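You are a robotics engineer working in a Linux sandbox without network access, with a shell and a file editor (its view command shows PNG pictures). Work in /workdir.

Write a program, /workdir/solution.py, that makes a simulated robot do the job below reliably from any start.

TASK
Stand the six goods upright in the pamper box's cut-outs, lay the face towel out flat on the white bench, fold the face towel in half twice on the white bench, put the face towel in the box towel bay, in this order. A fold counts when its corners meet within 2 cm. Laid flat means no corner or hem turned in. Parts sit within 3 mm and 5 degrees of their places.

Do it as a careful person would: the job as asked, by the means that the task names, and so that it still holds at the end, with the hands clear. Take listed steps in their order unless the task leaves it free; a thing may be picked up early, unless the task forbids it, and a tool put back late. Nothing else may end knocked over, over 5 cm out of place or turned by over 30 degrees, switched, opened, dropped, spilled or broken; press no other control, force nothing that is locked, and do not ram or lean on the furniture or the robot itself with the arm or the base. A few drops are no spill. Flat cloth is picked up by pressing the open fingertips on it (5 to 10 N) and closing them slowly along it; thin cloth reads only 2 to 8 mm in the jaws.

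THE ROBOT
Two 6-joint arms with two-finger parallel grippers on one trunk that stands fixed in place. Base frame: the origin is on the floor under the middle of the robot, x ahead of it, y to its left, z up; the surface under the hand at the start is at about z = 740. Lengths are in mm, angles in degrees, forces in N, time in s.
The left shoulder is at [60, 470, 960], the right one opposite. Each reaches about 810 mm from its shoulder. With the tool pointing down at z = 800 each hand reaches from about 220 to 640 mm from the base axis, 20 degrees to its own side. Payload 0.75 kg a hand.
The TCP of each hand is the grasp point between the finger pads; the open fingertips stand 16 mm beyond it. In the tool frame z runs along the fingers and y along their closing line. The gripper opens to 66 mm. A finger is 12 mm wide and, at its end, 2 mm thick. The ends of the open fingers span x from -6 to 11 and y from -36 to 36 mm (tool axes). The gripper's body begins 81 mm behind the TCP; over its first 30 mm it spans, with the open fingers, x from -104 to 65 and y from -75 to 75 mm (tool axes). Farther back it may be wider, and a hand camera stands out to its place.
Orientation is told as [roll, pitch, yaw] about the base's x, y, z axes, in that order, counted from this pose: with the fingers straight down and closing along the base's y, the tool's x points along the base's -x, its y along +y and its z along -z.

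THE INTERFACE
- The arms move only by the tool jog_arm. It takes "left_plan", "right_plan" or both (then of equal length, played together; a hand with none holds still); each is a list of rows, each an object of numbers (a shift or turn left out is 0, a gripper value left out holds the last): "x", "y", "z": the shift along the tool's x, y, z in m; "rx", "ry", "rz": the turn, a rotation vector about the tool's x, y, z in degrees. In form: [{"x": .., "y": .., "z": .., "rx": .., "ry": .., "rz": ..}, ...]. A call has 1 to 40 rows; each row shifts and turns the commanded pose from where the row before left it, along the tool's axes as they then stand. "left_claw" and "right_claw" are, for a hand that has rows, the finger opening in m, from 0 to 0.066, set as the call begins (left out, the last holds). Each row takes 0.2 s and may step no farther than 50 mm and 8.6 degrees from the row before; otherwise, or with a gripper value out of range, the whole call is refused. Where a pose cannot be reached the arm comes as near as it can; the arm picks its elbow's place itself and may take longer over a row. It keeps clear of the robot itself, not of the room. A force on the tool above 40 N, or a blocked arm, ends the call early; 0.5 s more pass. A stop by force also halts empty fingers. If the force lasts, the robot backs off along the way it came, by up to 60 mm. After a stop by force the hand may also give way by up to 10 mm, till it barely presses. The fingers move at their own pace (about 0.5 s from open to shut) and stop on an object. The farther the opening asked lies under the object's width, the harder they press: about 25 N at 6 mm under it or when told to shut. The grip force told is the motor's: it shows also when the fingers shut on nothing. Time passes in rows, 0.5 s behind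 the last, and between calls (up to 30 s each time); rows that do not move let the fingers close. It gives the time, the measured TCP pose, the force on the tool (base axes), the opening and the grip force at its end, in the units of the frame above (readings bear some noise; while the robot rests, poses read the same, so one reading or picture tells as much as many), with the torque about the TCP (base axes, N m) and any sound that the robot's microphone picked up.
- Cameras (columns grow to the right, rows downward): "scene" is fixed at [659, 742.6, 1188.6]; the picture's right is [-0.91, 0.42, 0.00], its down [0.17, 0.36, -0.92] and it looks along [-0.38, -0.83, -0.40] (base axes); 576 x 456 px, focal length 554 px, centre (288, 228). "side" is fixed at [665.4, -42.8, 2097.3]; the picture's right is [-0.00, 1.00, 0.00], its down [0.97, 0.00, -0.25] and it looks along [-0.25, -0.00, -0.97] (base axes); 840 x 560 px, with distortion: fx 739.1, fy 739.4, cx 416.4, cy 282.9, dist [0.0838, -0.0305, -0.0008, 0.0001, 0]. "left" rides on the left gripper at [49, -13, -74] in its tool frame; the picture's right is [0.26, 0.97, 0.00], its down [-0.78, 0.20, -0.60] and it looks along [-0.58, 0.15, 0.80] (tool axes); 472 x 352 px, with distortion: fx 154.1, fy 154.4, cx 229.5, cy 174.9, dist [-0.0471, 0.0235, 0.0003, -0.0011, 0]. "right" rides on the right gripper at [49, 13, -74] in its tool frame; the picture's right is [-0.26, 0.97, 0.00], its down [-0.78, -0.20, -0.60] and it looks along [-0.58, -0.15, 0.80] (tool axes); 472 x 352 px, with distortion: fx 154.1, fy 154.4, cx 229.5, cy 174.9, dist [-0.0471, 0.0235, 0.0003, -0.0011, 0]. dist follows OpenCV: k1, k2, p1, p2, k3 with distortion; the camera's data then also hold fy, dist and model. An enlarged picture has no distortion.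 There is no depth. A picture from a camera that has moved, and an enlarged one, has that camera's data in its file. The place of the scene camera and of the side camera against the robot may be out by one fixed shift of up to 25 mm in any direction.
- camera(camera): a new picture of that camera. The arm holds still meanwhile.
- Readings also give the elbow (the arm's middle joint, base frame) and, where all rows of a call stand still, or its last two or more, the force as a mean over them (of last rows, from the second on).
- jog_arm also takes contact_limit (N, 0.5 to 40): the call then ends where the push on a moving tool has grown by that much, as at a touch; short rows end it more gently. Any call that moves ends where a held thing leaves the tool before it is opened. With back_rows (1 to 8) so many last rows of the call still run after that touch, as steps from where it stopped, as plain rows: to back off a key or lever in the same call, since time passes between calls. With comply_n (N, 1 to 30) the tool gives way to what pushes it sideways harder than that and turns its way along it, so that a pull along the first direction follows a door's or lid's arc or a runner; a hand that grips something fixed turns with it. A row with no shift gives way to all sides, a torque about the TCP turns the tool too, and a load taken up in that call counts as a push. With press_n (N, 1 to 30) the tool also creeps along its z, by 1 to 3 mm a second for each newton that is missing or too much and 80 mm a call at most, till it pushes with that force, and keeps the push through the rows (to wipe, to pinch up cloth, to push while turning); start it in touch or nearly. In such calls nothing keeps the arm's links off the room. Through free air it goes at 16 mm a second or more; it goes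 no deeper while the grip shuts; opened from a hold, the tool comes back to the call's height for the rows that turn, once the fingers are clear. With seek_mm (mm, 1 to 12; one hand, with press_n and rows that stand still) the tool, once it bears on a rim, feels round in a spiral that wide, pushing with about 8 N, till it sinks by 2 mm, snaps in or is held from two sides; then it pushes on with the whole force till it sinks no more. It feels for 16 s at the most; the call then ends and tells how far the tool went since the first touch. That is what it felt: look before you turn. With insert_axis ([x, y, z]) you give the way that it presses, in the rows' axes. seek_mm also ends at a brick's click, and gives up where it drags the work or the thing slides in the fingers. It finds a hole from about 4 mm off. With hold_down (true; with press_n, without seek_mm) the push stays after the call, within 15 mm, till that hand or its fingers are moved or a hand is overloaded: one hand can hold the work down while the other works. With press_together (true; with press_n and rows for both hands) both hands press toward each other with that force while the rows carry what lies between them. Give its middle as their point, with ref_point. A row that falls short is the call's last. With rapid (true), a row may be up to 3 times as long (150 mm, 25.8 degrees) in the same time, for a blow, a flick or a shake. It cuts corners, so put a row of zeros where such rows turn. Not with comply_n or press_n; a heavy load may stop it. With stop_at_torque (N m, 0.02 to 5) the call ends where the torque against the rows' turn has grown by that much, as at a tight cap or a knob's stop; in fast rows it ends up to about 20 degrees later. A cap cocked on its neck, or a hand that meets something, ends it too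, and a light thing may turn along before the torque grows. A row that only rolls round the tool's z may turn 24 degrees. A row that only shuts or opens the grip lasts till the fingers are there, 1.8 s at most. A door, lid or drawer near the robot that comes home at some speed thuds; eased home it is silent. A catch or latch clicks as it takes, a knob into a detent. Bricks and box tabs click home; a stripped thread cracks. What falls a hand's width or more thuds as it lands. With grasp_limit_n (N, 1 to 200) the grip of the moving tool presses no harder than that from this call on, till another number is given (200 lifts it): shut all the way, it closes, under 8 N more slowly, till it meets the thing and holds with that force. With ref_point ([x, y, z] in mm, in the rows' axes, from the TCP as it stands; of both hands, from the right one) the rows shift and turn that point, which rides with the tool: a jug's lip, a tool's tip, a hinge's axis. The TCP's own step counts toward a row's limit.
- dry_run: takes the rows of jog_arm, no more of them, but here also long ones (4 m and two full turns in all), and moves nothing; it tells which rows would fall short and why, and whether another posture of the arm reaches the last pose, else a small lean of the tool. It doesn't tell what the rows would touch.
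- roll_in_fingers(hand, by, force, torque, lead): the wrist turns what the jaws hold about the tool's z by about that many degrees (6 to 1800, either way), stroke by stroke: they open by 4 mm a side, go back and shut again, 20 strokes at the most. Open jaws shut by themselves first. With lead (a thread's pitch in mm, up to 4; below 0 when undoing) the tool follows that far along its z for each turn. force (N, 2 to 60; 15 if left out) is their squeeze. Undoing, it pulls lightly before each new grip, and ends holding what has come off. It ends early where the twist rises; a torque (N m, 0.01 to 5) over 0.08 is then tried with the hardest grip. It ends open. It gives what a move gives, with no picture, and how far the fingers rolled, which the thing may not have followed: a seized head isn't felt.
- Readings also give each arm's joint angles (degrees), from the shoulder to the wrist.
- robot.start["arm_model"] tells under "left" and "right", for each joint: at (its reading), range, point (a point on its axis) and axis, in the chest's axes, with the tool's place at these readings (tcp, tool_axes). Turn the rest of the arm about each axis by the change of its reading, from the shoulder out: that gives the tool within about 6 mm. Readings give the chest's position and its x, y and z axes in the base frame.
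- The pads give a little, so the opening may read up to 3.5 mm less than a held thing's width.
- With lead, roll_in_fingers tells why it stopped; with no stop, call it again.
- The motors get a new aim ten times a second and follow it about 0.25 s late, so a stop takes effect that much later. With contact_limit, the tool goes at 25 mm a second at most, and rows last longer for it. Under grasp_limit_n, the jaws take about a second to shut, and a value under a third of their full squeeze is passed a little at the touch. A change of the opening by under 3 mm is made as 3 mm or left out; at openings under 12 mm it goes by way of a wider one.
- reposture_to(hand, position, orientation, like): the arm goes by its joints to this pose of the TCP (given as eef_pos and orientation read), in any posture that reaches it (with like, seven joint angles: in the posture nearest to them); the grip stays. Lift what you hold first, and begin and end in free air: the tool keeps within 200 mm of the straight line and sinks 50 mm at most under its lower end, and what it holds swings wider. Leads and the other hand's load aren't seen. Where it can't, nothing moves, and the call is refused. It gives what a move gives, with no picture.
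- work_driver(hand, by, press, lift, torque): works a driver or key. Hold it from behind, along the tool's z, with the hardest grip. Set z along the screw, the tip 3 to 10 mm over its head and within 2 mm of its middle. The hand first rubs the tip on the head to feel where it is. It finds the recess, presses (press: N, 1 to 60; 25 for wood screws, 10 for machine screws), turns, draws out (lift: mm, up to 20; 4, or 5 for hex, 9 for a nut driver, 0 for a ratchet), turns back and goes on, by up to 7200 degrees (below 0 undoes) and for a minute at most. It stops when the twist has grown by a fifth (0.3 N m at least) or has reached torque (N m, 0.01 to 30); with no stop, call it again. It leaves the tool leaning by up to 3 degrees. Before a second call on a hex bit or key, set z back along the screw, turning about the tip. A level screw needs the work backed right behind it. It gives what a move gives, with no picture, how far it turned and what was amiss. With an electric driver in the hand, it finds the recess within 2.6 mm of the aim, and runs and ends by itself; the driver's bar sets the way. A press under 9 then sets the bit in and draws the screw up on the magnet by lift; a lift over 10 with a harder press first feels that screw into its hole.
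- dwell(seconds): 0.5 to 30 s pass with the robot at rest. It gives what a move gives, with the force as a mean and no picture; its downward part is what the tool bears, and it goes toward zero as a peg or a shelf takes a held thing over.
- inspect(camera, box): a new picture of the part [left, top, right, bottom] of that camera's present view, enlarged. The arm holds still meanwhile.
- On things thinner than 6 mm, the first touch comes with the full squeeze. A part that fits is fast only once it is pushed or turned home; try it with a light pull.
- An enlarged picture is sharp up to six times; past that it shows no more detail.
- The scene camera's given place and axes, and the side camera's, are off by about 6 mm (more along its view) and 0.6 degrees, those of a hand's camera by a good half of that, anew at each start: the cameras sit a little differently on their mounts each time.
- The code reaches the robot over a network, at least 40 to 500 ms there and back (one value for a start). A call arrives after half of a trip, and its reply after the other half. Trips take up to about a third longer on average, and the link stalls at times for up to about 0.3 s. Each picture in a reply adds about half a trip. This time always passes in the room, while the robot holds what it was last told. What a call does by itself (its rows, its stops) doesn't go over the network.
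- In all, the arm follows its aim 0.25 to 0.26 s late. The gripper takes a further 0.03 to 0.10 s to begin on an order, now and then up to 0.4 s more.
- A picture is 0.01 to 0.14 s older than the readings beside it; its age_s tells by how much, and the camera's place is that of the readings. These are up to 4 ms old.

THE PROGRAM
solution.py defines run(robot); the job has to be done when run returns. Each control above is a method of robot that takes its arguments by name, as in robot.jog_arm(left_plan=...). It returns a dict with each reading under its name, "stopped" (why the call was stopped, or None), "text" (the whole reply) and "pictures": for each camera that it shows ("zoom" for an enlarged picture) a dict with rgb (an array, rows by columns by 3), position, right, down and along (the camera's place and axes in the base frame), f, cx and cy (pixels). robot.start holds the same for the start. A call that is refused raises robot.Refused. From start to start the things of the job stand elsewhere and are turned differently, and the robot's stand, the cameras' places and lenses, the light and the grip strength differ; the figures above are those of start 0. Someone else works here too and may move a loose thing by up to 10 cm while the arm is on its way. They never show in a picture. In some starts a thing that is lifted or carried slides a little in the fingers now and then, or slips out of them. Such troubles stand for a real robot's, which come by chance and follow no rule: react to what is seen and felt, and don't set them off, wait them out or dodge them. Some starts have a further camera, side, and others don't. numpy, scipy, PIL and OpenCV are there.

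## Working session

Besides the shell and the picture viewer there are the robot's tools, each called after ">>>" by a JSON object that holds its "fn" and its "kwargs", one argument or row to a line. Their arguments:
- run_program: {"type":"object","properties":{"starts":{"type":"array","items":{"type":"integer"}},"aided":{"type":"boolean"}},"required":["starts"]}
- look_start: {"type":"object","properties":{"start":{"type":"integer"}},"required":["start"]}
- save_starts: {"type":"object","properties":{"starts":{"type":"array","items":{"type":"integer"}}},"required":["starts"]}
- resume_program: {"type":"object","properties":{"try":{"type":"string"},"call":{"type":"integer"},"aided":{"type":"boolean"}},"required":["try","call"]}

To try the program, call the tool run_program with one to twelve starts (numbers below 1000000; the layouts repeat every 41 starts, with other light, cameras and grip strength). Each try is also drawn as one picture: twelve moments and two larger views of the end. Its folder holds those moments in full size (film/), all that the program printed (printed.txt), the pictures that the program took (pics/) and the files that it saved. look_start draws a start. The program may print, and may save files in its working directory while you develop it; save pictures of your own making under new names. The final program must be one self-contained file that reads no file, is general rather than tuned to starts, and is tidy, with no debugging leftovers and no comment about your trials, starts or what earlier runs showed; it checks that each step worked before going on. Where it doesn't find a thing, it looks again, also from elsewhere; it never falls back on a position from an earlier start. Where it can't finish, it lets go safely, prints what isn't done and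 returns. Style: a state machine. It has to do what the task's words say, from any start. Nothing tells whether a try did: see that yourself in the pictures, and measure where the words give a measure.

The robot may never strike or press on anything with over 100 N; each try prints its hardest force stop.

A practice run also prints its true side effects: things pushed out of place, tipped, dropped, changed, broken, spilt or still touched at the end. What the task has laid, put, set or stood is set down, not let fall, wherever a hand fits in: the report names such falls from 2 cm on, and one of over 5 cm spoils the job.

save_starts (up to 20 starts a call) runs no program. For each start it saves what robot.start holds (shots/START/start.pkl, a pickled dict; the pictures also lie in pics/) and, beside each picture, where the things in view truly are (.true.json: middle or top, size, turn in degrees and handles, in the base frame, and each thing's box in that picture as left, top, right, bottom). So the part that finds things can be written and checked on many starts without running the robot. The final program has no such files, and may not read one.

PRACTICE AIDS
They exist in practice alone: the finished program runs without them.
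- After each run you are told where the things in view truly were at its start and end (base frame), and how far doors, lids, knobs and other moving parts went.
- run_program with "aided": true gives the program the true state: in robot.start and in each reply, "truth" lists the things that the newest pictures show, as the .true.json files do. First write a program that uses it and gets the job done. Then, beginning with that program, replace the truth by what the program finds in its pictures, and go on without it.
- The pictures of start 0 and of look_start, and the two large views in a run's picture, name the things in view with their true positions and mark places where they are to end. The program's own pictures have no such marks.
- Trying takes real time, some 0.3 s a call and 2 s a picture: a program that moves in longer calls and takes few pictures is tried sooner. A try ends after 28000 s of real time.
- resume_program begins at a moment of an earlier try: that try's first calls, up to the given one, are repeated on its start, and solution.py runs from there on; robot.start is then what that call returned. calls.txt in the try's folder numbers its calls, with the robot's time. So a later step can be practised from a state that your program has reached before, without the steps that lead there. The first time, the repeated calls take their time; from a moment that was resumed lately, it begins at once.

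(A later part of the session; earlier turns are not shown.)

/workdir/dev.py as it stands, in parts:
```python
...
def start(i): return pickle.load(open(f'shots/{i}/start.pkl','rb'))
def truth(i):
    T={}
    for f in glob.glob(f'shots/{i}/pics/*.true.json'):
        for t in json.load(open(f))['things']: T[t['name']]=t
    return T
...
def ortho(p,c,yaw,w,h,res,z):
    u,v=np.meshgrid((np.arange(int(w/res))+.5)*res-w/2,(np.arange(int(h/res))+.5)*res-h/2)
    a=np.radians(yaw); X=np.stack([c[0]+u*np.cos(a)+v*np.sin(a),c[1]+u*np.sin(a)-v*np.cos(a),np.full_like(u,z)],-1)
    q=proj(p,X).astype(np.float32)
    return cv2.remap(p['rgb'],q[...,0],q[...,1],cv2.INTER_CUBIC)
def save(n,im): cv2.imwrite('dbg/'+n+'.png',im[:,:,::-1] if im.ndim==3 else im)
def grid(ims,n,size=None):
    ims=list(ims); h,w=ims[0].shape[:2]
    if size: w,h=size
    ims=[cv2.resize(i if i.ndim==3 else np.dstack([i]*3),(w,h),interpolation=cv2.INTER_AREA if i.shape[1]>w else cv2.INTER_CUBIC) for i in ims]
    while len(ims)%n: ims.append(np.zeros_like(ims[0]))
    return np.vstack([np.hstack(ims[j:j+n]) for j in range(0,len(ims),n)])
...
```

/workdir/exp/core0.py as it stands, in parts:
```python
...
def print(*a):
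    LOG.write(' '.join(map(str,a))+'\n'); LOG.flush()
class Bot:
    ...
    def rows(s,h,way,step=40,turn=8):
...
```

```bash
cd /workdir && for f in exp/tw.py exp/t2.py exp/t3.py exp/t4.py exp/p.py exp/g1.py exp/hook.py exp/log.py; do echo "## $f"; cat $f; done; cat src/30_view.py
```

```text
## exp/tw.py
def begin(robot,run,call):
    job,_=load_state(robot,run,call);return job,job.rig
def snap(rig,tag,cams=('scene',),at=(430,60,800),size=260):
    for c in cams:
        try: p=rig.robot.camera(camera=c)['pictures'][c] if (c,) not in _SN else _SN[(c,)]
        except Exception: continue
        _SN[(c,)]=p;L=Lens(p);px=L.project(apply(inverse(told_pose(p)),np.array(at,float)+[[x*size,y*size,z] for x in(-1,1) for y in(-1,1) for z in(-60,60)]))
        box=[int(v) for v in (*np.maximum(px.min(0),0),*np.minimum(px.max(0),L.size))]
        z=rig.robot.inspect(camera=c,box=box)['pictures']['zoom']
        _SN['n']=_SN.get('n',0)+1;cv2.imwrite(f"s{_SN['n']:02}_{tag}.jpg",np.asarray(z['rgb'])[:,:,::-1])
    tl(tag)
_SN={}
def tl(tag):
    t=TRUTH.get('towel')
    if t: log('TRUE',tag,t.get('own_corners'),t.get('lies_open'),t.get('top_z'))
TIP=np.array([3.4,0,16.])
def hand_at(p,facing,tilt): return tool(p,facing,tilt)@pose(-TIP)
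def gauge(job,x,y,yaw): job.G=job.box@inverse(upright([x,y,740],yaw))
def corners(job): return apply(job.G,TRUTH['towel']['own_corners'])
def pinch(rig,holds,opening=38,press=.6,limit=60,high=850):
    rig.travel({a:shifted(T,UP*40) for a,T in holds.items()},high,claws=dict.fromkeys(holds,opening))
    rig.move({a:[shifted(T,UP*16)] for a,T in holds.items()},10)
    for a in holds: a.learn(.7)
    rig.move({a:[T] for a,T in holds.items()},6,press=press)
    for a,T in holds.items(): log('down',a.name,apply(a.now,TIP)-apply(T,TIP),a.force)
    rig.play({a:[a.aim]*7 for a in holds},dict.fromkeys(holds,0),grasp_limit_n=limit)
    log('pinched',[a.opening for a in holds])
def inward(c,i,d): return at_height(c[i]+d*unit(unit(c[i-1]-c[i])+unit(c[(i+1)%4]-c[i])),742)
def down(rig,holds,opening=36,press=.6,high=850):
    rig.travel({a:shifted(T,UP*40) for a,T in holds.items()},high,claws=dict.fromkeys(holds,opening))
    rig.move({a:[shifted(T,UP*16)] for a,T in holds.items()},10)
    for a in holds: a.learn(.7)
    rig.move({a:[T] for a,T in holds.items()},6,press=press)
def still(rig,arms,n,claw=None,**k): rig.play({a:[a.aim]*n for a in arms},None if claw is None else dict.fromkeys(arms,claw),**k)
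def pinch(rig,holds,opening=36,press=.6,high=850):
    down(rig,holds,opening,press,high)
    for a,T in holds.items(): log('down',a.name,apply(a.now,TIP)-apply(T,TIP),a.force)
    still(rig,holds,3,0,grasp_limit_n=200);log('pinched',[a.opening for a in holds])
_read=Arm.read
def _read2(self,reply): _read(self,reply);self.squeeze=reply[self.name+'_grip_force']
Arm.read=_read2
def spot(c,i,j,k,d,s,z=742): return at_height(c[i]+d*unit(c[j]-c[i])+s*unit(c[k]-c[i]),z)
def free(job,tag='free',size=180,at=(400,70,760)):
    rig=job.rig;rig.move({a:[shifted(a.goal,UP*100)] for a in rig.arms},15);job.rest();snap(rig,tag,('scene','side'),size=size,at=at)
def leaned(p,facing,tilt,way,lean): return pose(p,turn(lean*toward(way-90)))@hand_at([0,0,0],facing,tilt)
def spread(tag):
    c=np.array(TRUTH['towel']['own_corners']);log('SPREAD',tag,max(np.linalg.norm((a-b)[:2]) for a in c for b in c),c-c[0]*[1,1,0])
## exp/t2.py
def run(robot):
    job,rig=begin(robot,'025_start10',206);L,R=rig.arms
    y=132
    for i,(x,z,t) in enumerate([(600,1060,35),(600,990,35),(500,850,20),(360,765,5),(345,748,0)]):
        rig.move({a:[hand_at([x,60+y*a.side,z],-45*a.side,t)] for a in rig.arms},20)
    rig.grip({L:66,R:66});free(job,'laid');save_state(job,'laid')
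    rig.look(L);c=corners(job);log(c)
    a={L:spot(c,0,3,1,D,S),R:spot(c,1,2,0,D,S)};b={L:spot(c,3,0,2,E,S2),R:spot(c,2,1,3,E,S2)}
    f={L:heading(c[1]-c[0]),R:heading(c[0]-c[1])}
    H0={x:max((hand_at(a[x],f[x]+x.side*A0,t) for t in range(0,45,5)),key=lambda T:min(x.ease(T),8)) for x in a}
    log([lean_of(T) for T in H0.values()])
    pinch(rig,H0,OP,.3);snap(rig,'pinch',size=60,at=a[L])
    def at(s,x):
        p=a[x]+(b[x]-a[x])*(1-np.cos(np.pi*s))/2+UP*(75*np.sin(np.pi*s)+H*s)
        return hand_at(p,f[x]+x.side*(A0-(A0+A1)*s),(180-lean_of(H0[x]))*(1-s)+T1*s)
    rig.move({x:[at(s,x) for s in np.arange(1,11)/10] for x in a},20);snap(rig,'over',size=60,at=b[L])
    log([x.ease(x.goal) for x in a],[apply(x.now,TIP)-b[x] for x in a])
    rig.grip({L:66,R:66});free(job)
    save_state(job,'fold1')
## exp/t3.py
def run(robot):
    job,rig=begin(robot,'036_start10',249);L,R=rig.arms
    rig.look(L);c=corners(job);log(c)
    u=unit(at_height(c[0]-c[1],0));v=np.cross(UP,u);f=heading(u)-90
    a=at_height(c[1]+70*v+10*u,745)
    pinch(rig,{L:leaned(a,f,0,heading(u),10)},56,.4);rig.look(L);c=corners(job)
    b=at_height(c[0]+70*v-35*u,772)
    def at(s): return leaned(a+(b-a)*(1-np.cos(np.pi*s))/2+UP*80*np.sin(np.pi*s),f,0,heading(u),10-60*s)
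    rig.move({L:[at(s) for s in np.arange(1,11)/10]},20)
    log(L.ease(L.goal),apply(L.now,TIP)-b)
    rig.grip({L:30});rig.move({L:[L.goal@pose([0,0,-50])]},12);free(job,at=(400,250,760),size=130);spread('fold2')
    save_state(job,'fold2')
    m=at_height(corners(job)[0]+72*v-72*u,758)
    down(rig,{L:hand_at(m,f+20,0)},66,.4);log(apply(L.now,TIP),L.force)
    e=np.array([390,30,758.])
    rig.move({L:[hand_at(m+(e-m)*s,f+20+(-105)*s,0) for s in np.arange(1,5)/4]},15,press=.4);log(apply(L.now,TIP),L.force)
    rig.shift(L,UP*25,10);rig.move({L:[hand_at(e+UP*25,f+20,0)]});rig.move({L:[hand_at(e,f+20,0)]},6,press=.4)
    rig.move({L:[hand_at(e,f-25,0)]},6,press=.4)
    free(job,'drag',at=e,size=130);spread('drag');save_state(job,'drag')
## exp/t4.py
def run(robot):
    job,rig=begin(robot,'038_start10',276);L,R=rig.arms
    rig.look(L);c=corners(job);log(c)
    g=81;d=toward(g)
    a=at_height(c.mean(0)+IN*d,749)
    pinch(rig,{R:leaned(a,g-90,0,g,14)},66,.6);snap(rig,'pinch',size=100,at=a);spread('pinch')
    rig.move({L:[tool([300,430,1150],0)]*2,R:[leaned(a+50*d+UP*100,g-90,0,g,14),leaned(a+70*d+UP*230,g-90,0,g,0)]},15);snap(rig,'lift',size=120,at=a+[0,60,120]);spread('hang')
    save_state(job,'hang')
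    m=apply(job.box,BAY_MIDDLE);g=yaw_of(job.box)+W;w=toward(g);f=g-90
    rig.move({R:[leaned(m+60*w+UP*235,f,0,g,0)]},25);snap(rig,'above',('scene',),size=130,at=m+[0,0,80])
    rig.move({R:[leaned(m+55*w+UP*170,f,0,g,0),leaned(m+10*w+UP*135,f,0,g,10)]},12);snap(rig,'touch',size=130,at=m+[0,0,50])
    rig.move({R:[leaned(m-35*w+UP*75,f,0,g,15),leaned(m-62*w+UP*20,f,0,g,12)]},12);snap(rig,'down',size=130,at=m+[0,0,50])
    rig.grip({R:56});rig.shift(R,UP*100);job.rest(R);snap(rig,'free',('scene','side'),size=130,at=m);spread('stowed')
    save_state(job,'stowed')
## exp/p.py
W,IN=45,20
## exp/g1.py
def run(robot):
    job=Job(robot);state=job.calibrate;n=0
    while state and n<5:
        try:
            log('==',state.__name__);save_state(job,state.__name__);state=state()
        except Trouble as e:
            log('TROUBLE',e);print('trouble',e);n+=1
            arm=job.rig.right
            if job.box is None or arm.opening>8 and 'does not go' in str(e): return
            job.rig.look(arm);job.rig.grip({arm:max(40,arm.opening+10)});job.rig.shift(arm,UP*80);job.rig.resync(arm);state=job.survey
    save_state(job,'end')
## exp/hook.py
import pickle as _pk, io as _io, os as _os
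TRUTH={}
class Spy:
    def __init__(s,r): s.r=r;s.start=r.start;s.Refused=r.Refused;s.eat(r.start);_CLK[0]=0
    def eat(s,reply):
        _CLK[0]+=1;_CLK[1]=reply.get('clock',_CLK[1])
        for t in reply.get('truth') or []: TRUTH[t['name'].split()[-1]]=t
        if reply.get('stopped'): log('STOPPED',reply['stopped'])
        with open('replies.txt','a') as f: f.write(f"--{_CLK[0]} "+str(reply.get('text',''))[:1500]+'\n')
        return reply
    def __getattr__(s,n): return lambda **k: s.eat(getattr(s.r,n)(**k))
_init=Rig.__init__
Rig.__init__=lambda self,robot:_init(self,Spy(robot))
_look=Rig.look
def _look2(self,arm,*a,**k):
    v=_look(self,arm,*a,**k)
    with open('views.pkl','ab') as f: _pk.dump(dict(call=_CLK[0],name=arm.name,reading=v.reading,opening=v.opening,offsets=arm.offsets,camera=arm.camera,lens=v.lens.__dict__,png=cv2.imencode('.png',v.rgb)[1],towel=TRUTH.get('towel')),f)
    return v
Rig.look=_look2
_KINDS=('Job','Rig','Arm','Lens','Grasp','View','Cloth','Chart')
def _pack(o):
    if isinstance(o,Good): return ('#good',o.name)
    if isinstance(o,Spy): return None
    if type(o).__name__=='Arm': return ('#arm',o.name)
    if type(o).__name__ in _KINDS: return ('#obj',type(o).__name__,_pack(o.__dict__))
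    if isinstance(o,dict): return ('#dict',[(_pack(k),_pack(v)) for k,v in o.items()])
    if isinstance(o,(list,set,tuple)): return ('#'+type(o).__name__,[_pack(v) for v in o])
    if callable(o): return ('#method',o.__name__)
    return o
def _unpack(o,arms):
    if not isinstance(o,tuple): return o
    k=o[0]
    if k=='#good': return [g for g in GOODS if g.name==o[1]][0]
    if k=='#arm': return arms[o[1]]
    if k=='#method': return None
    if k=='#obj':
        x=object.__new__(globals()[o[1]]);x.__dict__.update(_unpack(o[2],arms));return x
    if k=='#dict': return {_unpack(a,arms):_unpack(b,arms) for a,b in o[1]}
    return {'#list':list,'#set':set,'#tuple':tuple}[k](_unpack(v,arms) for v in o[1])
def save_state(job,name):
    with open('states.pkl','ab') as f: _pk.dump((_CLK[0],name,{a.name:_pack(a.__dict__) for a in job.rig.arms},_pack(job)),f)
def load_state(robot,run,call):
    with open(f'/workdir/runs/{run}/states.pkl','rb') as f:
        found=None
        while True:
            try: s=_pk.load(f)
            except EOFError: break
            if s[0]==call and found is None: found=s
    arms={n:object.__new__(Arm) for n in found[2]}
    for n,a in arms.items(): a.__dict__.update(_unpack(found[2][n],arms))
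    job=_unpack(found[3],arms)
    if robot is not None: job.rig.robot=Spy(robot);_CLK[0]=call
    return job,found[1]
## exp/log.py
import time as _t
_LOG=[]
def _fmt(a):
    if isinstance(a,np.ndarray) and a.shape==(4,4): return f'[{a[0,3]:.1f} {a[1,3]:.1f} {a[2,3]:.1f} yaw {yaw_of(a):.1f} lean {lean_of(a):.1f}]'
    if isinstance(a,(np.ndarray,list,tuple)):
        try: return str(np.round(np.array(a,float),2).tolist()).replace(',','')
        except Exception: return str(a)
    return f'{a:.2f}' if isinstance(a,(float,np.floating)) else str(a)
_CLK=[0,0]
def log(*a):
    if _CLK[0]>=0:
        with open('log.txt','a') as f: f.write(f'{_CLK[0]:3} {_CLK[1]:5.0f} '+' '.join(_fmt(x) for x in a)+'\n')

# ------------------------------------------------------------------ pictures


def sample(image, pixels):
    """The image at pixel positions, counted from its corner."""
    flat = (np.reshape(pixels, (-1, 2)) - 0.5).astype(np.float32)
    rows = -(-len(flat) // 1000)
    table = np.resize(flat, (rows, 1000, 2))
    values = cv2.remap(image, table, None, cv2.INTER_LINEAR, borderMode=cv2.BORDER_REPLICATE)
    return values.reshape(rows * 1000, -1)[:len(flat)].reshape(np.shape(pixels)[:-1] + image.shape[2:])


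class View:
    """One picture of a hand camera."""

    def __init__(self, picture, arm):
        self.arm, self.reading, self.opening = arm, arm.reading, arm.opening
        self.rgb = np.asarray(picture["rgb"])
        self.lens = Lens(picture)
        self.smooth = cv2.GaussianBlur(self.rgb.astype(np.float32), (0, 0), 0.6)
        white = cv2.GaussianBlur(cv2.dilate(self.smooth.max(2), np.ones((25, 25))), (0, 0), 10) + 20
        red, green, blue = cv2.split(self.smooth / white[..., None])
        self.tones = cv2.merge([(red + green + blue) / 3, 1.5 * (red - green), 1.5 * (blue - green)])
        self.locate()

    def locate(self):
        self.hand = self.arm.truly(self.reading)
        self.eye = self.hand @ self.arm.camera

    def project(self, points):
        return self.lens.project((np.asarray(points, float) - self.eye[:3, 3]) @ self.eye[:3, :3])

    def ground(self, pixels, z):
        rays = self.lens.rays(pixels) @ self.eye[:3, :3].T
        return self.eye[:3, 3] + rays * (z - self.eye[2, 3]) / np.minimum(rays[:, 2:], -0.02)

    def inside(self, pixels, border=2):
        return ((pixels > border) & (pixels < self.lens.size - border)).all(-1)

    def unhidden(self, points, others=(), margin=1.5):
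        """Which points are in the picture and behind neither the fingers nor the other (shape, pose)s."""
        free = self.inside(self.project(points))
        for shape, T in [(fingers(self.opening), self.hand), *others]:
            back = inverse(T)
            free[free] = ~hidden(apply(back, points[free]), apply(back, self.eye[:3, 3]), shape.solids, margin)
        return free

    @cached_property
    def colours(self):
        """Logarithmic brightness, redness and blueness of each pixel against the bench's white."""
        grid = np.stack(np.meshgrid(*[np.linspace(3, n - 3, 40) for n in self.lens.size]), -1).reshape(-1, 2)
        spots = self.ground(grid, BENCH)
        on_bench = (abs(spots[:, 0] - 560) < 280) & (abs(spots[:, 1]) < 600)
        logs = np.log(self.smooth + 8)
        red, green, blue = cv2.split(logs)
        colours = cv2.merge([logs.max(2), red - green, blue - green])
        found = sample(colours, grid[on_bench] if on_bench.sum() > 50 else grid)
        found = found[(found[:, 0] > np.percentile(found[:, 0], 90) - 0.5) & (abs(found[:, 1] - 0.03) < 0.25)]
        return colours - (np.median(found, 0) if len(found) else np.float32([5.2, 0, 0]))

    def edges(self, shape, T, others=()):
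        """The shape's edge points that should show: own points, pixels, normals in the picture, light."""
        points, along, light = shape.seen_from(apply(inverse(T), self.eye[:3, 3]))
        world = apply(T, points)
        pixels = self.project(world)
        keep = self.inside(pixels) if others is None else self.unhidden(world, others)
        normals = unit(self.project(apply(T, points + 0.1 * along)) - pixels)[:, ::-1] * [1, -1]
        light = np.sign(((self.project(apply(T, points + 0.1 * light)) - pixels) * normals).sum(1).round(9))
        return points[keep], pixels[keep], normals[keep], light[keep]

    def contrast(self, pixels, normals, light, gap=1.0):
        """How clearly the picture changes across these pixels."""
        step = sample(self.tones, pixels + gap * normals) - sample(self.tones, pixels - gap * normals)
        return np.where(light == 0, np.linalg.norm(step, axis=-1), np.maximum(step[..., 0] * light, 0))

    def nearest_edges(self, pixels, normals, light, window):
        """For each pixel the clearest near edge along its normal, and how much to trust it."""
        steps = np.arange(-window - 0.5, window + 0.6, 0.5)
        lines = pixels[:, None] + steps[:, None] * normals[:, None]
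        strength = self.contrast(lines, normals[:, None], light[:, None]) * self.inside(lines, 1)
        before, here, after = strength[:, :-2], strength[:, 1:-1], strength[:, 2:]
        merit = (here >= before) * (here > after) * here / (here + 0.1) * np.exp(-(steps[1:-1] / window) ** 2)
        best = np.arange(len(pixels)), merit.argmax(1)
        before, here, after = before[best], here[best], after[best]
        fine = (0.25 * (after - before) / np.maximum(2 * here - before - after, 1e-6)).clip(-0.25, 0.25)
        trust = np.clip((here - 0.02) / 0.04, 0, 1) * (merit[best] > 0)
        return pixels + (steps[1:-1][best[1]] + fine)[:, None] * normals, trust


def fit(shape, start, views, spread, windows=(8, 5, 3, 2), others=()):
    """Move a shape until its edges lie on those in the views.

    `spread` tells how far it may stray from `start` in each of its six freedoms. Gives the pose,
    the share of its edge points that were met, and their number.
    """
    spread = np.array(spread, float)
    free = np.flatnonzero(spread)
    change = np.zeros(6)
    for window in windows:
        matches = []
        for view in views:
            points, pixels, normals, light = view.edges(shape, start @ nudge(change), others)
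            if len(points):
                matches.append((view, points, normals, *view.nearest_edges(pixels, normals, light, window)))
        if not matches:
            return start, 0.0, 0
        trust = np.concatenate([match[4] for match in matches])

        def misses(change):
            T = start @ nudge(change)
            return np.concatenate([((v.project(apply(T, p)) - found) * n).sum(1) for v, p, n, found, _ in matches])

        miss = misses(change)
        slopes = np.transpose([(misses(change + 0.01 * np.eye(6)[k]) - miss) / 0.01 for k in free])
        move = np.zeros(len(free))
        for scale in np.array([0.6, 0.4, 0.3, 0.2, 0.2, 0.2]) * window:
            weight = trust / (1 + ((miss + slopes @ move) / scale) ** 2) / (0.5 * window) ** 2
            firm = (slopes.T * weight) @ slopes + np.diag(spread[free] ** -2)
            move = -np.linalg.solve(firm, slopes.T @ (weight * miss) + change[free] / spread[free] ** 2)
        change[free] += move
    met = trust * (abs(misses(change)) < 0.8)
    return start @ nudge(change), float(met.mean()), int(met.sum())
```

```bash
cd /workdir && ls runs | tr '\n' ' '; ls -la --time-style=full-iso runs/021_start10 runs/040_start10 | head -60; python3 - <<'P'
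import json,glob
f=sorted(glob.glob('shots/10/pics/*scene*.true.json'))[0]
d=json.load(open(f))
for t in (d if isinstance(d,list) else d.get('things',d)): 
    if 'towel' in json.dumps(t): print(json.dumps(t))
P
cat dev.py mont.py sm.py; cat runs/040_start10/printed.txt | head -40
```

```text
004_start0 006_start1 006_start36 007_start3 008_start26 009_start1 009_start2 009_start7 010_start10 010_start12 010_start15 010_start19 010_start22 010_start32 010_start4 010_start40 010_start5 010_start8 011_start15 011_start2 011_start4 011_start5 012_start4 013_start4 014_start4 015_start4 015_start5 016_start5 016_start8 017_start4 017_start5 017_start8 018_start10 018_start4 018_start5 018_start8 019_start4 019_start5 019_start8 020_start10 020_start4 020_start5 020_start8 021_start10 021_start12 021_start19 021_start32 021_start4 021_start40 022_start10 023_start10 024_start10 025_start10 026_start10 027_start10 028_start10 029_start10 030_start10 031_start10 032_start10 033_start10 034_start10 035_start10 036_start10 037_start10 038_start10 039_start10 040_start10 runs/021_start10:
total 15732
drwxr-xr-x  4 agent agent     4096 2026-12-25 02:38:38.928603000 +0000 .
drwxr-xr-x 70 agent agent     4096 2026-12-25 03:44:04.152746464 +0000 ..
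-rw-r--r--  1 agent agent     3328 1970-01-01 00:00:00.000000000 +0000 calls.txt
drwxr-xr-x  2 agent agent     4096 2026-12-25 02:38:38.912603000 +0000 film
-rw-r--r--  1 agent agent  1101899 1970-01-01 00:00:00.000000000 +0000 film.png
-rw-r--r--  1 agent agent     7176 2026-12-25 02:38:25.861429338 +0000 log.txt
drwxr-xr-x  2 agent agent     4096 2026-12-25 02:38:25.826507190 +0000 pics
-rw-r--r--  1 agent agent        0 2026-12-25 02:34:00.124659807 +0000 printed.txt
-rw-r--r--  1 agent agent    93439 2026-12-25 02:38:27.268071204 +0000 replies.txt
-rw-r--r--  1 agent agent    65478 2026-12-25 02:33:59.820864195 +0000 solution.py
-rw-r--r--  1 agent agent   141865 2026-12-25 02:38:27.268071204 +0000 states.pkl
-rw-r--r--  1 agent agent 14657729 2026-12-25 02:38:25.844602522 +0000 views.pkl

runs/040_start10:
total 1380
drwxr-xr-x  4 agent agent   4096 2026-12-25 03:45:57.684750614 +0000 .
drwxr-xr-x 70 agent agent   4096 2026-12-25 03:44:04.152746464 +0000 ..
-rw-r--r--  1 agent agent   5729 1970-01-01 00:00:00.000000000 +0000 calls.txt
drwxr-xr-x  2 agent agent   4096 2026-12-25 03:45:57.676750613 +0000 film
-rw-r--r--  1 agent agent 681298 1970-01-01 00:00:00.000000000 +0000 film.png
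-rw-r--r--  1 agent agent   1188 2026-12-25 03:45:37.084007468 +0000 log.txt
drwxr-xr-x  2 agent agent   4096 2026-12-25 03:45:37.064927179 +0000 pics
-rw-r--r--  1 agent agent      0 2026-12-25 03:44:04.462147539 +0000 printed.txt
-rw-r--r--  1 agent agent   9221 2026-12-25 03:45:37.076749860 +0000 replies.txt
-rw-r--r--  1 agent agent  54173 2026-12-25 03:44:23.291444957 +0000 s01_pinch.jpg
-rw-r--r--  1 agent agent  47420 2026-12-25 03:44:43.217336889 +0000 s02_lift.jpg
-rw-r--r--  1 agent agent  51510 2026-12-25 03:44:58.712900735 +0000 s03_above.jpg
-rw-r--r--  1 agent agent  52583 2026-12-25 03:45:09.703418880 +0000 s04_touch.jpg
-rw-r--r--  1 agent agent  57690 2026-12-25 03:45:21.418638002 +0000 s05_down.jpg
-rw-r--r--  1 agent agent  49530 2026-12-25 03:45:35.246467908 +0000 s06_free.jpg
-rw-r--r--  1 agent agent  87534 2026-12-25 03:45:37.082575508 +0000 s07_free.jpg
-rw-r--r--  1 agent agent  69051 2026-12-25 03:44:04.160656537 +0000 solution.py
-rw-r--r--  1 agent agent  10874 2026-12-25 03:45:37.084007468 +0000 states.pkl
-rw-r--r--  1 agent agent 186904 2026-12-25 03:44:05.996746531 +0000 views.pkl
{"name": "face towel", "centre": [334.0, 350.0, 763.0], "corners": [[400.0, 303.0, 743.0], [398.0, 401.0, 769.0], [265.0, 464.0, 743.0], [289.0, 253.0, 745.0]], "top_z": 802.0, "own_corners": [[415.0, 362.0, 768.0], [341.0, 301.0, 743.0], [400.0, 303.0, 743.0], [265.0, 464.0, 743.0]], "lies_open": 0.24, "box": [129, 339, 276, 456]}
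{"name": "box towel bay", "top": [545.0, 11.0, 744.0], "size": [192.0, 192.0], "yaw": 82.0}
import numpy as np, cv2, json, pickle, glob
def load_pic(path):
    p=json.load(open(path.replace('.png','.json')))
    for k in ('position','right','down','along','dist'):
        if k in p: p[k]=np.array(p[k],float)
    p['rgb']=cv2.imread(path)[:,:,::-1].copy()
    return p
def start(i): return pickle.load(open(f'shots/{i}/start.pkl','rb'))
def truth(i):
    T={}
    for f in glob.glob(f'shots/{i}/pics/*.true.json'):
        for t in json.load(open(f))['things']: T[t['name']]=t
    return T
def proj(p,X):
    X=np.asarray(X,float); d=X-p['position']
    x,y,z=d@p['right'],d@p['down'],d@p['along']
    x=x/z;y=y/z
    if 'dist' in p:
        k1,k2,p1,p2,k3=p['dist']; r2=x*x+y*y; s=1+k1*r2+k2*r2*r2+k3*r2**3
        x,y=x*s+2*p1*x*y+p2*(r2+2*x*x), y*s+p1*(r2+2*y*y)+2*p2*x*y
    return np.stack([p['f']*x+p['cx'],p.get('fy',p['f'])*y+p['cy']],-1)
def ortho(p,c,yaw,w,h,res,z):
    u,v=np.meshgrid((np.arange(int(w/res))+.5)*res-w/2,(np.arange(int(h/res))+.5)*res-h/2)
    a=np.radians(yaw); X=np.stack([c[0]+u*np.cos(a)+v*np.sin(a),c[1]+u*np.sin(a)-v*np.cos(a),np.full_like(u,z)],-1)
    q=proj(p,X).astype(np.float32)
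    return cv2.remap(p['rgb'],q[...,0],q[...,1],cv2.INTER_CUBIC)
def save(n,im): cv2.imwrite('dbg/'+n+'.png',im[:,:,::-1] if im.ndim==3 else im)
def grid(ims,n,size=None):
    ims=list(ims); h,w=ims[0].shape[:2]
    if size: w,h=size
    ims=[cv2.resize(i if i.ndim==3 else np.dstack([i]*3),(w,h),interpolation=cv2.INTER_AREA if i.shape[1]>w else cv2.INTER_CUBIC) for i in ims]
    while len(ims)%n: ims.append(np.zeros_like(ims[0]))
    return np.vstack([np.hstack(ims[j:j+n]) for j in range(0,len(ims),n)])
STARTS=(4,5,8,10,19,40,12,15,22,32)
def dataset(s):
    import lib
    log,T,sw=pickle.load(open(f'runs/010_start{s}/data.pkl','rb'));st=start(s)
    A={h:lib.Arm(h,st) for h in('left','right')};V={}
    for l in log:
        a=A[l['hand']];a.reading=l['reading'];a.opening=l['opening']
        V.setdefault((l['hand'],l['tag']),[]).append(lib.View(l['pic'],a))
    return A,V,T
def overlay(v,items,others=(),scale=1):
    im=cv2.resize(v.rgb,None,fx=scale,fy=scale,interpolation=cv2.INTER_CUBIC)
    for sh,T in items:
        for p in v.edges(sh,T,others)[1]: cv2.circle(im,(int(p[0]*scale),int(p[1]*scale)),0 if scale<2 else 1,(255,0,0),-1)
    return im
def calibrated(s):
    import lib
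    A,V,T=dataset(s);cal,box=pickle.load(open('dbg/cal.pkl','rb'))[s]
    for h,a in A.items(): a.camera,a.offsets=cal[h]
    for vs in V.values():
        for v in vs: v.locate()
    up=lambda t:lib.upright(lib.at_height(t['centre'],740),t['yaw'])
    g=box@lib.inverse(up(T['box']))
    return A,V,{n:g@up(t) for n,t in T.items() if 'centre' in t and 'yaw' in t},box
def run_views(run):
    import lib,re
    d=sorted(glob.glob(f'runs/{run}*'))[0];out={}
    st=start(int(re.search(r'start(\d+)',d).group(1))%41)
    with open(d+'/views.pkl','rb') as f:
        while True:
            try: m=pickle.load(f)
            except EOFError: break
            a=lib.Arm(m['name'],st);a.reading,a.opening,a.offsets,a.camera=m['reading'],m['opening'],m['offsets'],m['camera']
            L=m['lens'];pic=dict(rgb=cv2.imdecode(m['png'],1),f=L['focal'][0],fy=L['focal'][1],cx=L['centre'][0],cy=L['centre'][1],dist=L['dist'])
            v=lib.View(pic,a);v.towel=m.get('towel');out[m['call']]=v
    return out
import sys,glob,cv2,numpy as np,pickle
# mont.py run [first last] [cols] [w] [arm]  (by call number)
d=sorted(glob.glob(f'runs/{sys.argv[1]}*'))[0]
a,b=(int(sys.argv[2]),int(sys.argv[3])) if len(sys.argv)>3 else (1,99999)
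n=int(sys.argv[4]) if len(sys.argv)>4 else 4
W=int(sys.argv[5]) if len(sys.argv)>5 else 400
pat=sys.argv[6] if len(sys.argv)>6 else ''
H=W*3//4
ims=[]
with open(d+'/views.pkl','rb') as f:
    while True:
        try: m=pickle.load(f)
        except EOFError: break
        if a<=m['call']<=b and pat in m['name']:
            im=cv2.imdecode(m['png'],1)[:,:,::-1]; s=min(W/im.shape[1],H/im.shape[0]); im=cv2.resize(im,None,fx=s,fy=s,interpolation=cv2.INTER_AREA)
            o=np.zeros((H,W,3),np.uint8); o[:im.shape[0],:im.shape[1]]=im[:H,:W]
            cv2.putText(o,str(m['call'])+m['name'][0],(5,20),0,0.7,(0,0,255),2); ims.append(o)
while len(ims)%n: ims.append(np.zeros_like(ims[0]))
cv2.imwrite('dbg/a.png',np.vstack([np.hstack(ims[j:j+n]) for j in range(0,len(ims),n)]))
import sys,glob,cv2,numpy as np,os
# sm.py run cols w [first last]
d=sorted(glob.glob(f'runs/{sys.argv[1]}*'))[-1];n=int(sys.argv[2]);W=int(sys.argv[3]);H=W*3//4;ims=[]
fs=sorted(glob.glob(d+'/s[0-9]*.jpg'))
if len(sys.argv)>4: fs=fs[int(sys.argv[4])-1:int(sys.argv[5])]
for f in fs:
    im=cv2.imread(f); s=min(W/im.shape[1],H/im.shape[0]); im=cv2.resize(im,None,fx=s,fy=s,interpolation=cv2.INTER_AREA)
    o=np.zeros((H,W,3),np.uint8); o[:im.shape[0],:im.shape[1]]=im[:H,:W];cv2.putText(o,os.path.basename(f)[1:-4],(5,18),0,0.6,(0,0,255),2); ims.append(o)
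while len(ims)%n: ims.append(np.zeros_like(ims[0]))
cv2.imwrite('dbg/a.png',np.vstack([np.hstack(ims[j:j+n]) for j in range(0,len(ims),n)]))
```

```bash
cd /workdir && cat src/20_shapes.py | sed -n 95,180p; sed -n 1,40p src/40_find.py; cat src/60_plan.py | sed -n 1,45p
```

```text
    def seen_from(self, eye):
        points, along, light = self.shape.seen_from(apply(inverse(self.offset), eye))
        return apply(self.offset, points), along @ self.offset[:3, :3].T, light @ self.offset[:3, :3].T


@lru_cache(maxsize=None)
def fingers(opening):
    """Both fingers in the tool's frame."""
    body = np.array([[8.3, 0, 16], [-1.4, 0, 16], [8.3, 2.1, 16], [-1.4, 2.1, 16],
                     [20, 0, -45], [-24, 0, -45], [28, 36, -45], [-24, 30, -45],
                     [24, 0, -80], [-40, 0, -80], [36, 60, -80], [-40, 60, -80]])
    lines = np.array([[[7.8, 0, 16], [-0.9, 0, 16], [0, -1, 0]],
                      [[-1.8, 0.1, 15], [-14.5, 3.7, -20], [0, -1, 0]],
                      [[8.5, 2.55, 15], [13.3, 13.4, -9], [1, 0, 0]]])
    solids, edges = [], []
    for mirror in ([1, 1, 1], [1, -1, 1]):
        aside = [0, opening / 2, 0]
        solids.append(hull((body + aside) * mirror))
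        for a, b, out in lines:
            edges.append(edge((a + aside) * mirror, (b + aside) * mirror, (-UP, out * mirror), light=1, step=1))
    return Shape(solids, edges)


class Good(Shape):
    """A good as a stack of (outline, foot, top) parts; its frame lies in the middle of its foot.

    `period` is the turn after which it looks the same (0 if round), `grip` the height at which it
    is held and `tint` the span of its redness and blueness with the height of that colour.
    """

    def __init__(self, name, parts, bevel, period, place, grip, tint, marks=()):
        edges = [rim(ring(diameter), z, light=-1, step=2) for diameter, z in marks]
        for outline, low, high in parts:
            edges += [rim(outline, low, cap=-1, crease=low > 0, bevel=bevel * (low == 0), step=2),
                      rim(outline, high, bevel=bevel, step=2),
                      posts(outline, low, high, bevel=bevel * (len(outline) < 9), step=2)]
        super().__init__([prism(*part) for part in parts], edges)
        self.name, self.period, self.grip, self.tint = name, period, grip, tint
        self.clear = 0.33 if tint else 0.28
        self.outline = parts[0][0]
        self.height = parts[-1][2]
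        self.radius = float(np.linalg.norm(self.outline, axis=1).max())
        self.seat = pose([*place, HOLE_FLOOR])

    def width(self, facing):
        return float(np.ptp(self.outline @ toward(facing + 90)[:2]))

    def alike(self, T):
        return [T @ about(2, angle) for angle in range(0, 360, self.period or 15)]


BENCH = 740.0
WALL_TOP, INSERT_TOP, HOLE_FLOOR, BAY_FLOOR = 38.4, 31.0, 14.0, 4.0
BAY_MIDDLE = np.array([0.0, -65.0, BAY_FLOOR])
GOODS = [
    Good("butter tin", [(ring(50), 0, 42)], 2.3, 0, (-61, 127.1), 35, None, marks=[(42, 42)]),
    Good("beeswax candle", [(ring(50.8, 6), 0, 48)], 1.5, 60, (61, 127.1), 38, (0.08, 0.4, -3, -0.65, 42)),
    Good("guest soap", [(oblong(58, 24), 0, 48)], 1.1, 180, (-2, 65.1), 37, (0.06, 0.28, 0.14, 0.5, 36)),
    Good("lip balm", [(ring(19), 0, 48), (ring(19), 48, 66)], 1.0, 0, (-66, 65.1), 50, (0.34, 2, -0.12, 0.4, 24)),
    Good("bath oil bottle", [(oblong(32, 32), 0, 62), (ring(21), 62, 82)], 1.3, 90, (1, 127.1), 52,
         (-1, -0.05, 0.15, 1, 50)),
    Good("salts tube", [(ring(28), 0, 76), (ring(23), 76, 88)], 1.0, 0, (65, 65.1), 62, (0.14, 0.36, -0.42, -0.07, 60)),
]


def box_shape():
    """The box, with its frame under its middle and the insert toward +y."""
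    outer, inner = oblong(200.3, 330), oblong(191.8, 321.6)
    insert = oblong(191.8, 129.8) + [0, 95.9]
    solids = [prism(oblong(3.5, 330) + [x, 0], 1, WALL_TOP - 1) for x in (-98, 98)]
    solids += [prism(oblong(200, 3.5) + [0, y], 1, WALL_TOP - 1) for y in (-163, 163)]
    solids.append(prism(insert, 0, INSERT_TOP))
    wall = dict(crease=False, light=1, bevel=1.2, step=5)
    inside = rim(inner, WALL_TOP, side=-1, **wall)
    edges = [rim(outer, WALL_TOP, **wall), rim(outer, 0, cap=-1, **wall), inside[inside[:, 1] > 45],
             rim(insert, BAY_FLOOR, cap=-1, crease=False, light=-1, step=4)[:48],
             rim(insert, INSERT_TOP, crease=False, light=-1, step=4)[:48],
             rim(insert, INSERT_TOP, light=-1, step=4)[48:]]
    for good in GOODS:
        hole = good.outline * (1 + 0.65 / abs(good.outline).max(0)) + good.seat[:2, 3]
        edges.append(rim(hole, INSERT_TOP, side=-1, light=-1))
    return Shape(solids, edges)


BOX = box_shape()

# ------------------------------------------------------------------ finding the box and the goods

ON_BENCH = (1, 1, 0, 0, 0, 1)


class Chart:
    """A grid over part of the bench, with x down its rows and y along its columns."""

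    def __init__(self, low, high, cell):
        self.low, self.cell = np.array(low, float), cell
        axes = [np.arange(a, b, cell) for a, b in zip(low, high)]
        self.spots = np.stack(np.meshgrid(*axes, indexing="ij"), -1)

    def paint(self, view, image, z, others=()):
        """The image as it would lie at height z, and the cells that the view shows."""
        points = level(self.spots.reshape(-1, 2), z)
        shown = view.unhidden(points, others) & (unit(points - view.eye[:3, 3])[:, 2] < -0.4)
        return sample(image, view.project(points).reshape(self.spots.shape)), shown.reshape(self.spots.shape[:2])


def fit_camera(arm, views):
    """Find how the hand camera sits on its mount, from the fingers in its pictures."""
    mount = difference(arm.camera_as_told, arm.camera)
    for window in (14, 8, 4, 2, 2):
        matches = []
        for view in views:
            points, pixels, normals, light = view.edges(fingers(view.opening), view.hand, None)
            matches.append((view, points, normals, *view.nearest_edges(pixels, normals, light, window)))

        def misses(mount):
            arm.camera = arm.camera_as_told @ nudge(mount)
            for view in views:
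                view.locate()
            found = [((v.project(apply(v.hand, p)) - at) * n).sum(1) * trust for v, p, n, at, trust in matches]
            return np.concatenate([np.concatenate(found) / len(views), mount / [3, 3, 6, 0.3, 0.3, 0.3]])

        mount = least_squares(misses, mount, loss="cauchy", f_scale=window / 6).x
        misses(mount)
    return np.median([fit(fingers(v.opening), v.hand, [v], [1e-3] * 6, (2,), None)[1] for v in views])

# ------------------------------------------------------------------ choosing grasps

PAD = np.array([2.8, 0.0, 8.0])
GAP = 5.0
WALL_OPENING = 20.0
FURNITURE = [(Shape([prism(oblong(3000, 3000), 0, BENCH - 1.5), prism(oblong(340, 1300), 0, 835)], [BOX.edges]), pose())]


@lru_cache(maxsize=None)
def hand_points(opening):
    """Points on the outside of the fingers, the gripper's body and the camera."""
    points = []
    for z in (16, 12, 8, 4, 0, -6, -12, -20, -30, -45, -60, -75):
        back = 16 - z
        for x in np.linspace(-1.4 - 0.36 * back, 8.3 + 0.2 * back, 3):
            points += [[x, side * (opening / 2 + out), z] for side in (-1, 1) for out in (0, min(2.1 + 0.45 * back, 42))]
    points += [[x, y, -81] for x in np.linspace(-104, 65, 9) for y in np.linspace(-75, 75, 8)]
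    points += [[x, y, z] for x, z in ((40, -66), (72, -80), (80, -110)) for y in (-35, -12, 12, 35)]
    return np.array(points)


def clearance(points, obstacles):
    """About how far the points keep off the (shape, pose)s."""
    least = np.inf
    for shape, T in obstacles:
        local = apply(inverse(T), points)
        least = min(least, *[(local @ planes[:, :3].T + planes[:, 3]).max(1).min() for planes in shape.solids])
    return least


class Grasp:
    """A way to hold a good: the tool's pose in the good's frame."""

    def __init__(self, good, facing, tilt):
        self.good, self.tilt = good, tilt
        self.width = good.width(facing)
        self.opening = min(66.0, round(self.width + 2 * GAP))
        self.pose = tool(UP * good.grip, facing, tilt) @ pose(-PAD)

    def cost(self, arm, T, obstacles):
        """How awkward it is to hold the good like this at pose T; infinite if it can't be done."""
        hand = T @ self.pose
        ease = min(arm.ease(hand), arm.ease(shifted(hand, UP * 40)) + 4)
        if ease < 0 or hand[2, 2] > -0.5:
```

```bash
cd /workdir && cat runs/040_start10/log.txt; cat runs/038_start10/log.txt; python3 sm.py 040 4 420
```

```text
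277   445 [[377.63 -72.69 743.0] [365.64 -74.75 761.0] [365.7 -88.75 747.0] [371.66 -78.72 748.0]]
280   452 down right [-2.64 -0.09 -0.93] [-6.6 -8.7 15.1]
281   454 pinched [9.8]
283   454 TRUE pinch [[380.0 -60.0 750.0] [370.0 -62.0 790.0] [371.0 -59.0 750.0] [376.0 -60.0 754.0]] 0.24 790.00
283   454 SPREAD pinch 10.20 [[0.0 0.0 750.0] [-10.0 -2.0 790.0] [-9.0 1.0 750.0] [-4.0 0.0 754.0]]
285   459 TRUE lift [[379.0 -19.0 985.0] [371.0 -12.0 1025.0] [371.0 -18.0 986.0] [375.0 -17.0 990.0]] 0.13 1025.00
285   459 SPREAD hang 10.63 [[0.0 0.0 985.0] [-8.0 7.0 1025.0] [-8.0 1.0 986.0] [-4.0 2.0 990.0]]
287   463 TRUE above [[441.0 -370.0 978.0] [428.0 -373.0 1018.0] [434.0 -376.0 980.0] [438.0 -372.0 984.0]] 0.12 1018.00
289   466 TRUE touch [[469.0 -411.0 878.0] [460.0 -419.0 918.0] [463.0 -416.0 879.0] [467.0 -413.0 883.0]] 0.15 918.00
291   469 TRUE down [[510.0 -470.0 763.0] [502.0 -480.0 803.0] [503.0 -475.0 764.0] [507.0 -472.0 768.0]] 0.23 803.00
297   475 TRUE free [[524.0 -470.0 747.0] [519.0 -494.0 760.0] [530.0 -495.0 748.0] [529.0 -478.0 747.0]] 0.25 783.00
297   475 SPREAD stowed 25.71 [[0.0 0.0 747.0] [-5.0 -24.0 760.0] [6.0 -25.0 748.0] [5.0 -8.0 747.0]]
250   393 [[471.75 333.75 743.0] [505.12 36.9 743.0] [521.08 45.97 755.0] [473.77 329.76 763.0]]
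253   400 down left [-5.3 2.4 0.26] [2.8 -3.4 8.5]
254   402 pinched [9.3]
256   407 19.78 [4.17 -0.65 0.69]
264   415 TRUE free [[470.0 310.0 743.0] [479.0 306.0 763.0] [489.0 318.0 751.0] [477.0 311.0 752.0]] 0.27 778.00
264   415 SPREAD fold2 20.62 [[0.0 0.0 743.0] [9.0 -4.0 763.0] [19.0 8.0 751.0] [7.0 1.0 752.0]]
267   422 [401.75 235.9 754.92] [-3.8 3.3 6.6]
268   428 [390.9 31.03 756.56] [-7.3 11.2 4.0]
276   444 TRUE drag [[377.0 -75.0 743.0] [365.0 -77.0 761.0] [365.0 -91.0 747.0] [371.0 -81.0 748.0]] 0.28 776.00
276   444 SPREAD drag 20.00 [[0.0 0.0 743.0] [-12.0 -2.0 761.0] [-12.0 -16.0 747.0] [-6.0 -6.0 748.0]]
```

View /workdir/dbg/a.png

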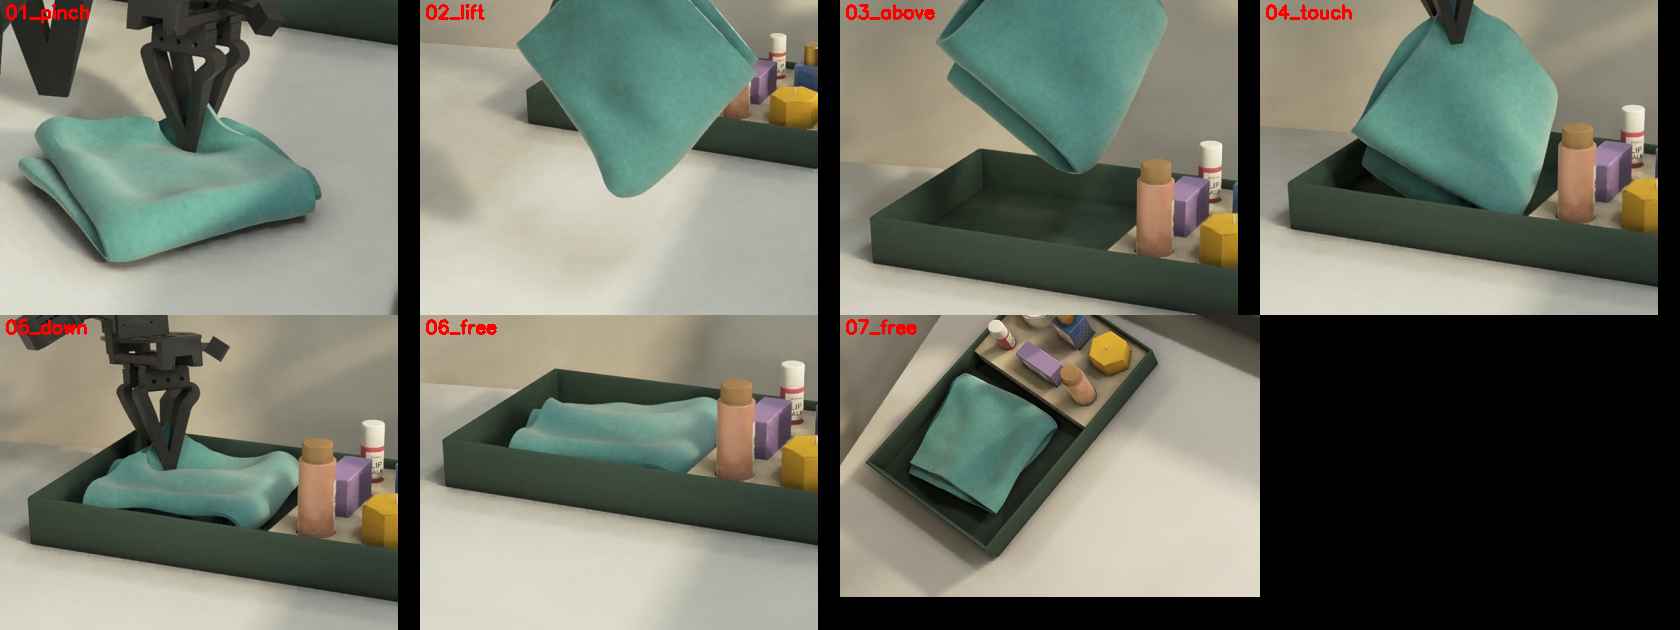

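```bash
cd /workdir && cat > h0.py <<'P'
import dev,numpy as np,cv2
ims=[];rows=[]
for i in range(41):
    T=dev.truth(i);t=T['face towel'];c=np.array(t['own_corners']);m=np.array(t['centre'])
    b=[v for k,v in T.items() if k.endswith('box')][0]
    st=dev.start(i)
    low=c[:,2]<746
    rows.append((i,m[:2],c,b))
    print(i,m[:2].astype(int).tolist(),'low',np.flatnonzero(low).tolist(),'r',np.linalg.norm(c[:,:2]-m[:2],axis=1).astype(int).tolist(),'ang',np.degrees(np.arctan2(*(c-m)[:,1::-1].T)).astype(int).tolist(),'box',b['centre'][:2],b['yaw']) if i<14 else None
    if 'side' in st['pictures'] and len(ims)<15:
        p=st['pictures']['side'];im=dev.ortho(p,m,-90,360,360,1.2,745).copy()
        for k,q in enumerate(c):
            d=q-m;cv2.putText(im,str(k),(int(150-d[1]/1.2)-4,int(150-d[0]/1.2)+4),0,0.45,(255,0,0) if q[2]<746 else (0,0,255),1)
        cv2.putText(im,str(i),(3,15),0,.5,(255,255,0),1);ims.append(im)
dev.save('a',dev.grid(ims,5))
print(np.percentile([r[3]['yaw'] for r in rows],[0,10,50,90,100]),np.percentile([r[3]['centre'][:2] for r in rows],[0,50,100],axis=0))
P
python3 h0.py
```

```text
0 [387, 321] low [1, 2, 3] r [80, 47, 76, 136] ang [31, -60, -26, 131] box [485.0, -47.0] -107.0
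1 [343, 310] low [1, 2, 3] r [80, 41, 78, 126] ang [18, -74, -21, 125] box [496.0, -34.0] 88.0
2 [445, 340] low [1, 2, 3] r [68, 48, 89, 140] ang [1, -81, -45, 116] box [475.0, -24.0] 116.0
3 [428, 300] low [1, 2, 3] r [75, 46, 78, 131] ang [22, -71, -22, 126] box [390.0, 47.0] -87.0
4 [442, 225] low [1, 2, 3] r [83, 43, 76, 135] ang [24, -66, -17, 137] box [449.0, -92.0] -83.0
5 [394, 273] low [1, 2, 3] r [86, 41, 72, 132] ang [31, -57, -13, 140] box [464.0, -1.0] -87.0
6 [361, 272] low [1, 2, 3] r [70, 61, 86, 143] ang [14, -65, -14, 134] box [441.0, -31.0] -90.0
7 [475, 332] low [1, 2, 3] r [83, 45, 78, 134] ang [24, -65, -17, 136] box [524.0, 26.0] -91.0
8 [373, 201] low [1, 2, 3] r [77, 45, 78, 127] ang [11, -73, -26, 131] box [474.0, -78.0] -82.0
9 [428, 235] low [0, 1, 2, 3] r [114, 43, 73, 129] ang [50, -72, -12, 134] box [568.0, -77.0] -74.0
10 [334, 350] low [1, 2, 3] r [81, 49, 81, 133] ang [8, -81, -35, 121] box [480.0, 20.0] 82.0
11 [377, 277] low [0, 1, 2, 3] r [104, 42, 91, 140] ang [16, -79, -49, 128] box [461.0, -1.0] -115.0
12 [426, 229] low [1, 2, 3] r [114, 39, 86, 134] ang [48, -78, -54, 115] box [587.0, -73.0] 71.0
13 [411, 322] low [1, 2, 3] r [70, 61, 86, 143] ang [14, -65, -14, 134] box [531.0, 68.0] 85.0
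[-115. -106.  -82.   99.  116.] [[ 390. -201.]
 [ 477.  -34.]
 [ 614.   79.]]
```

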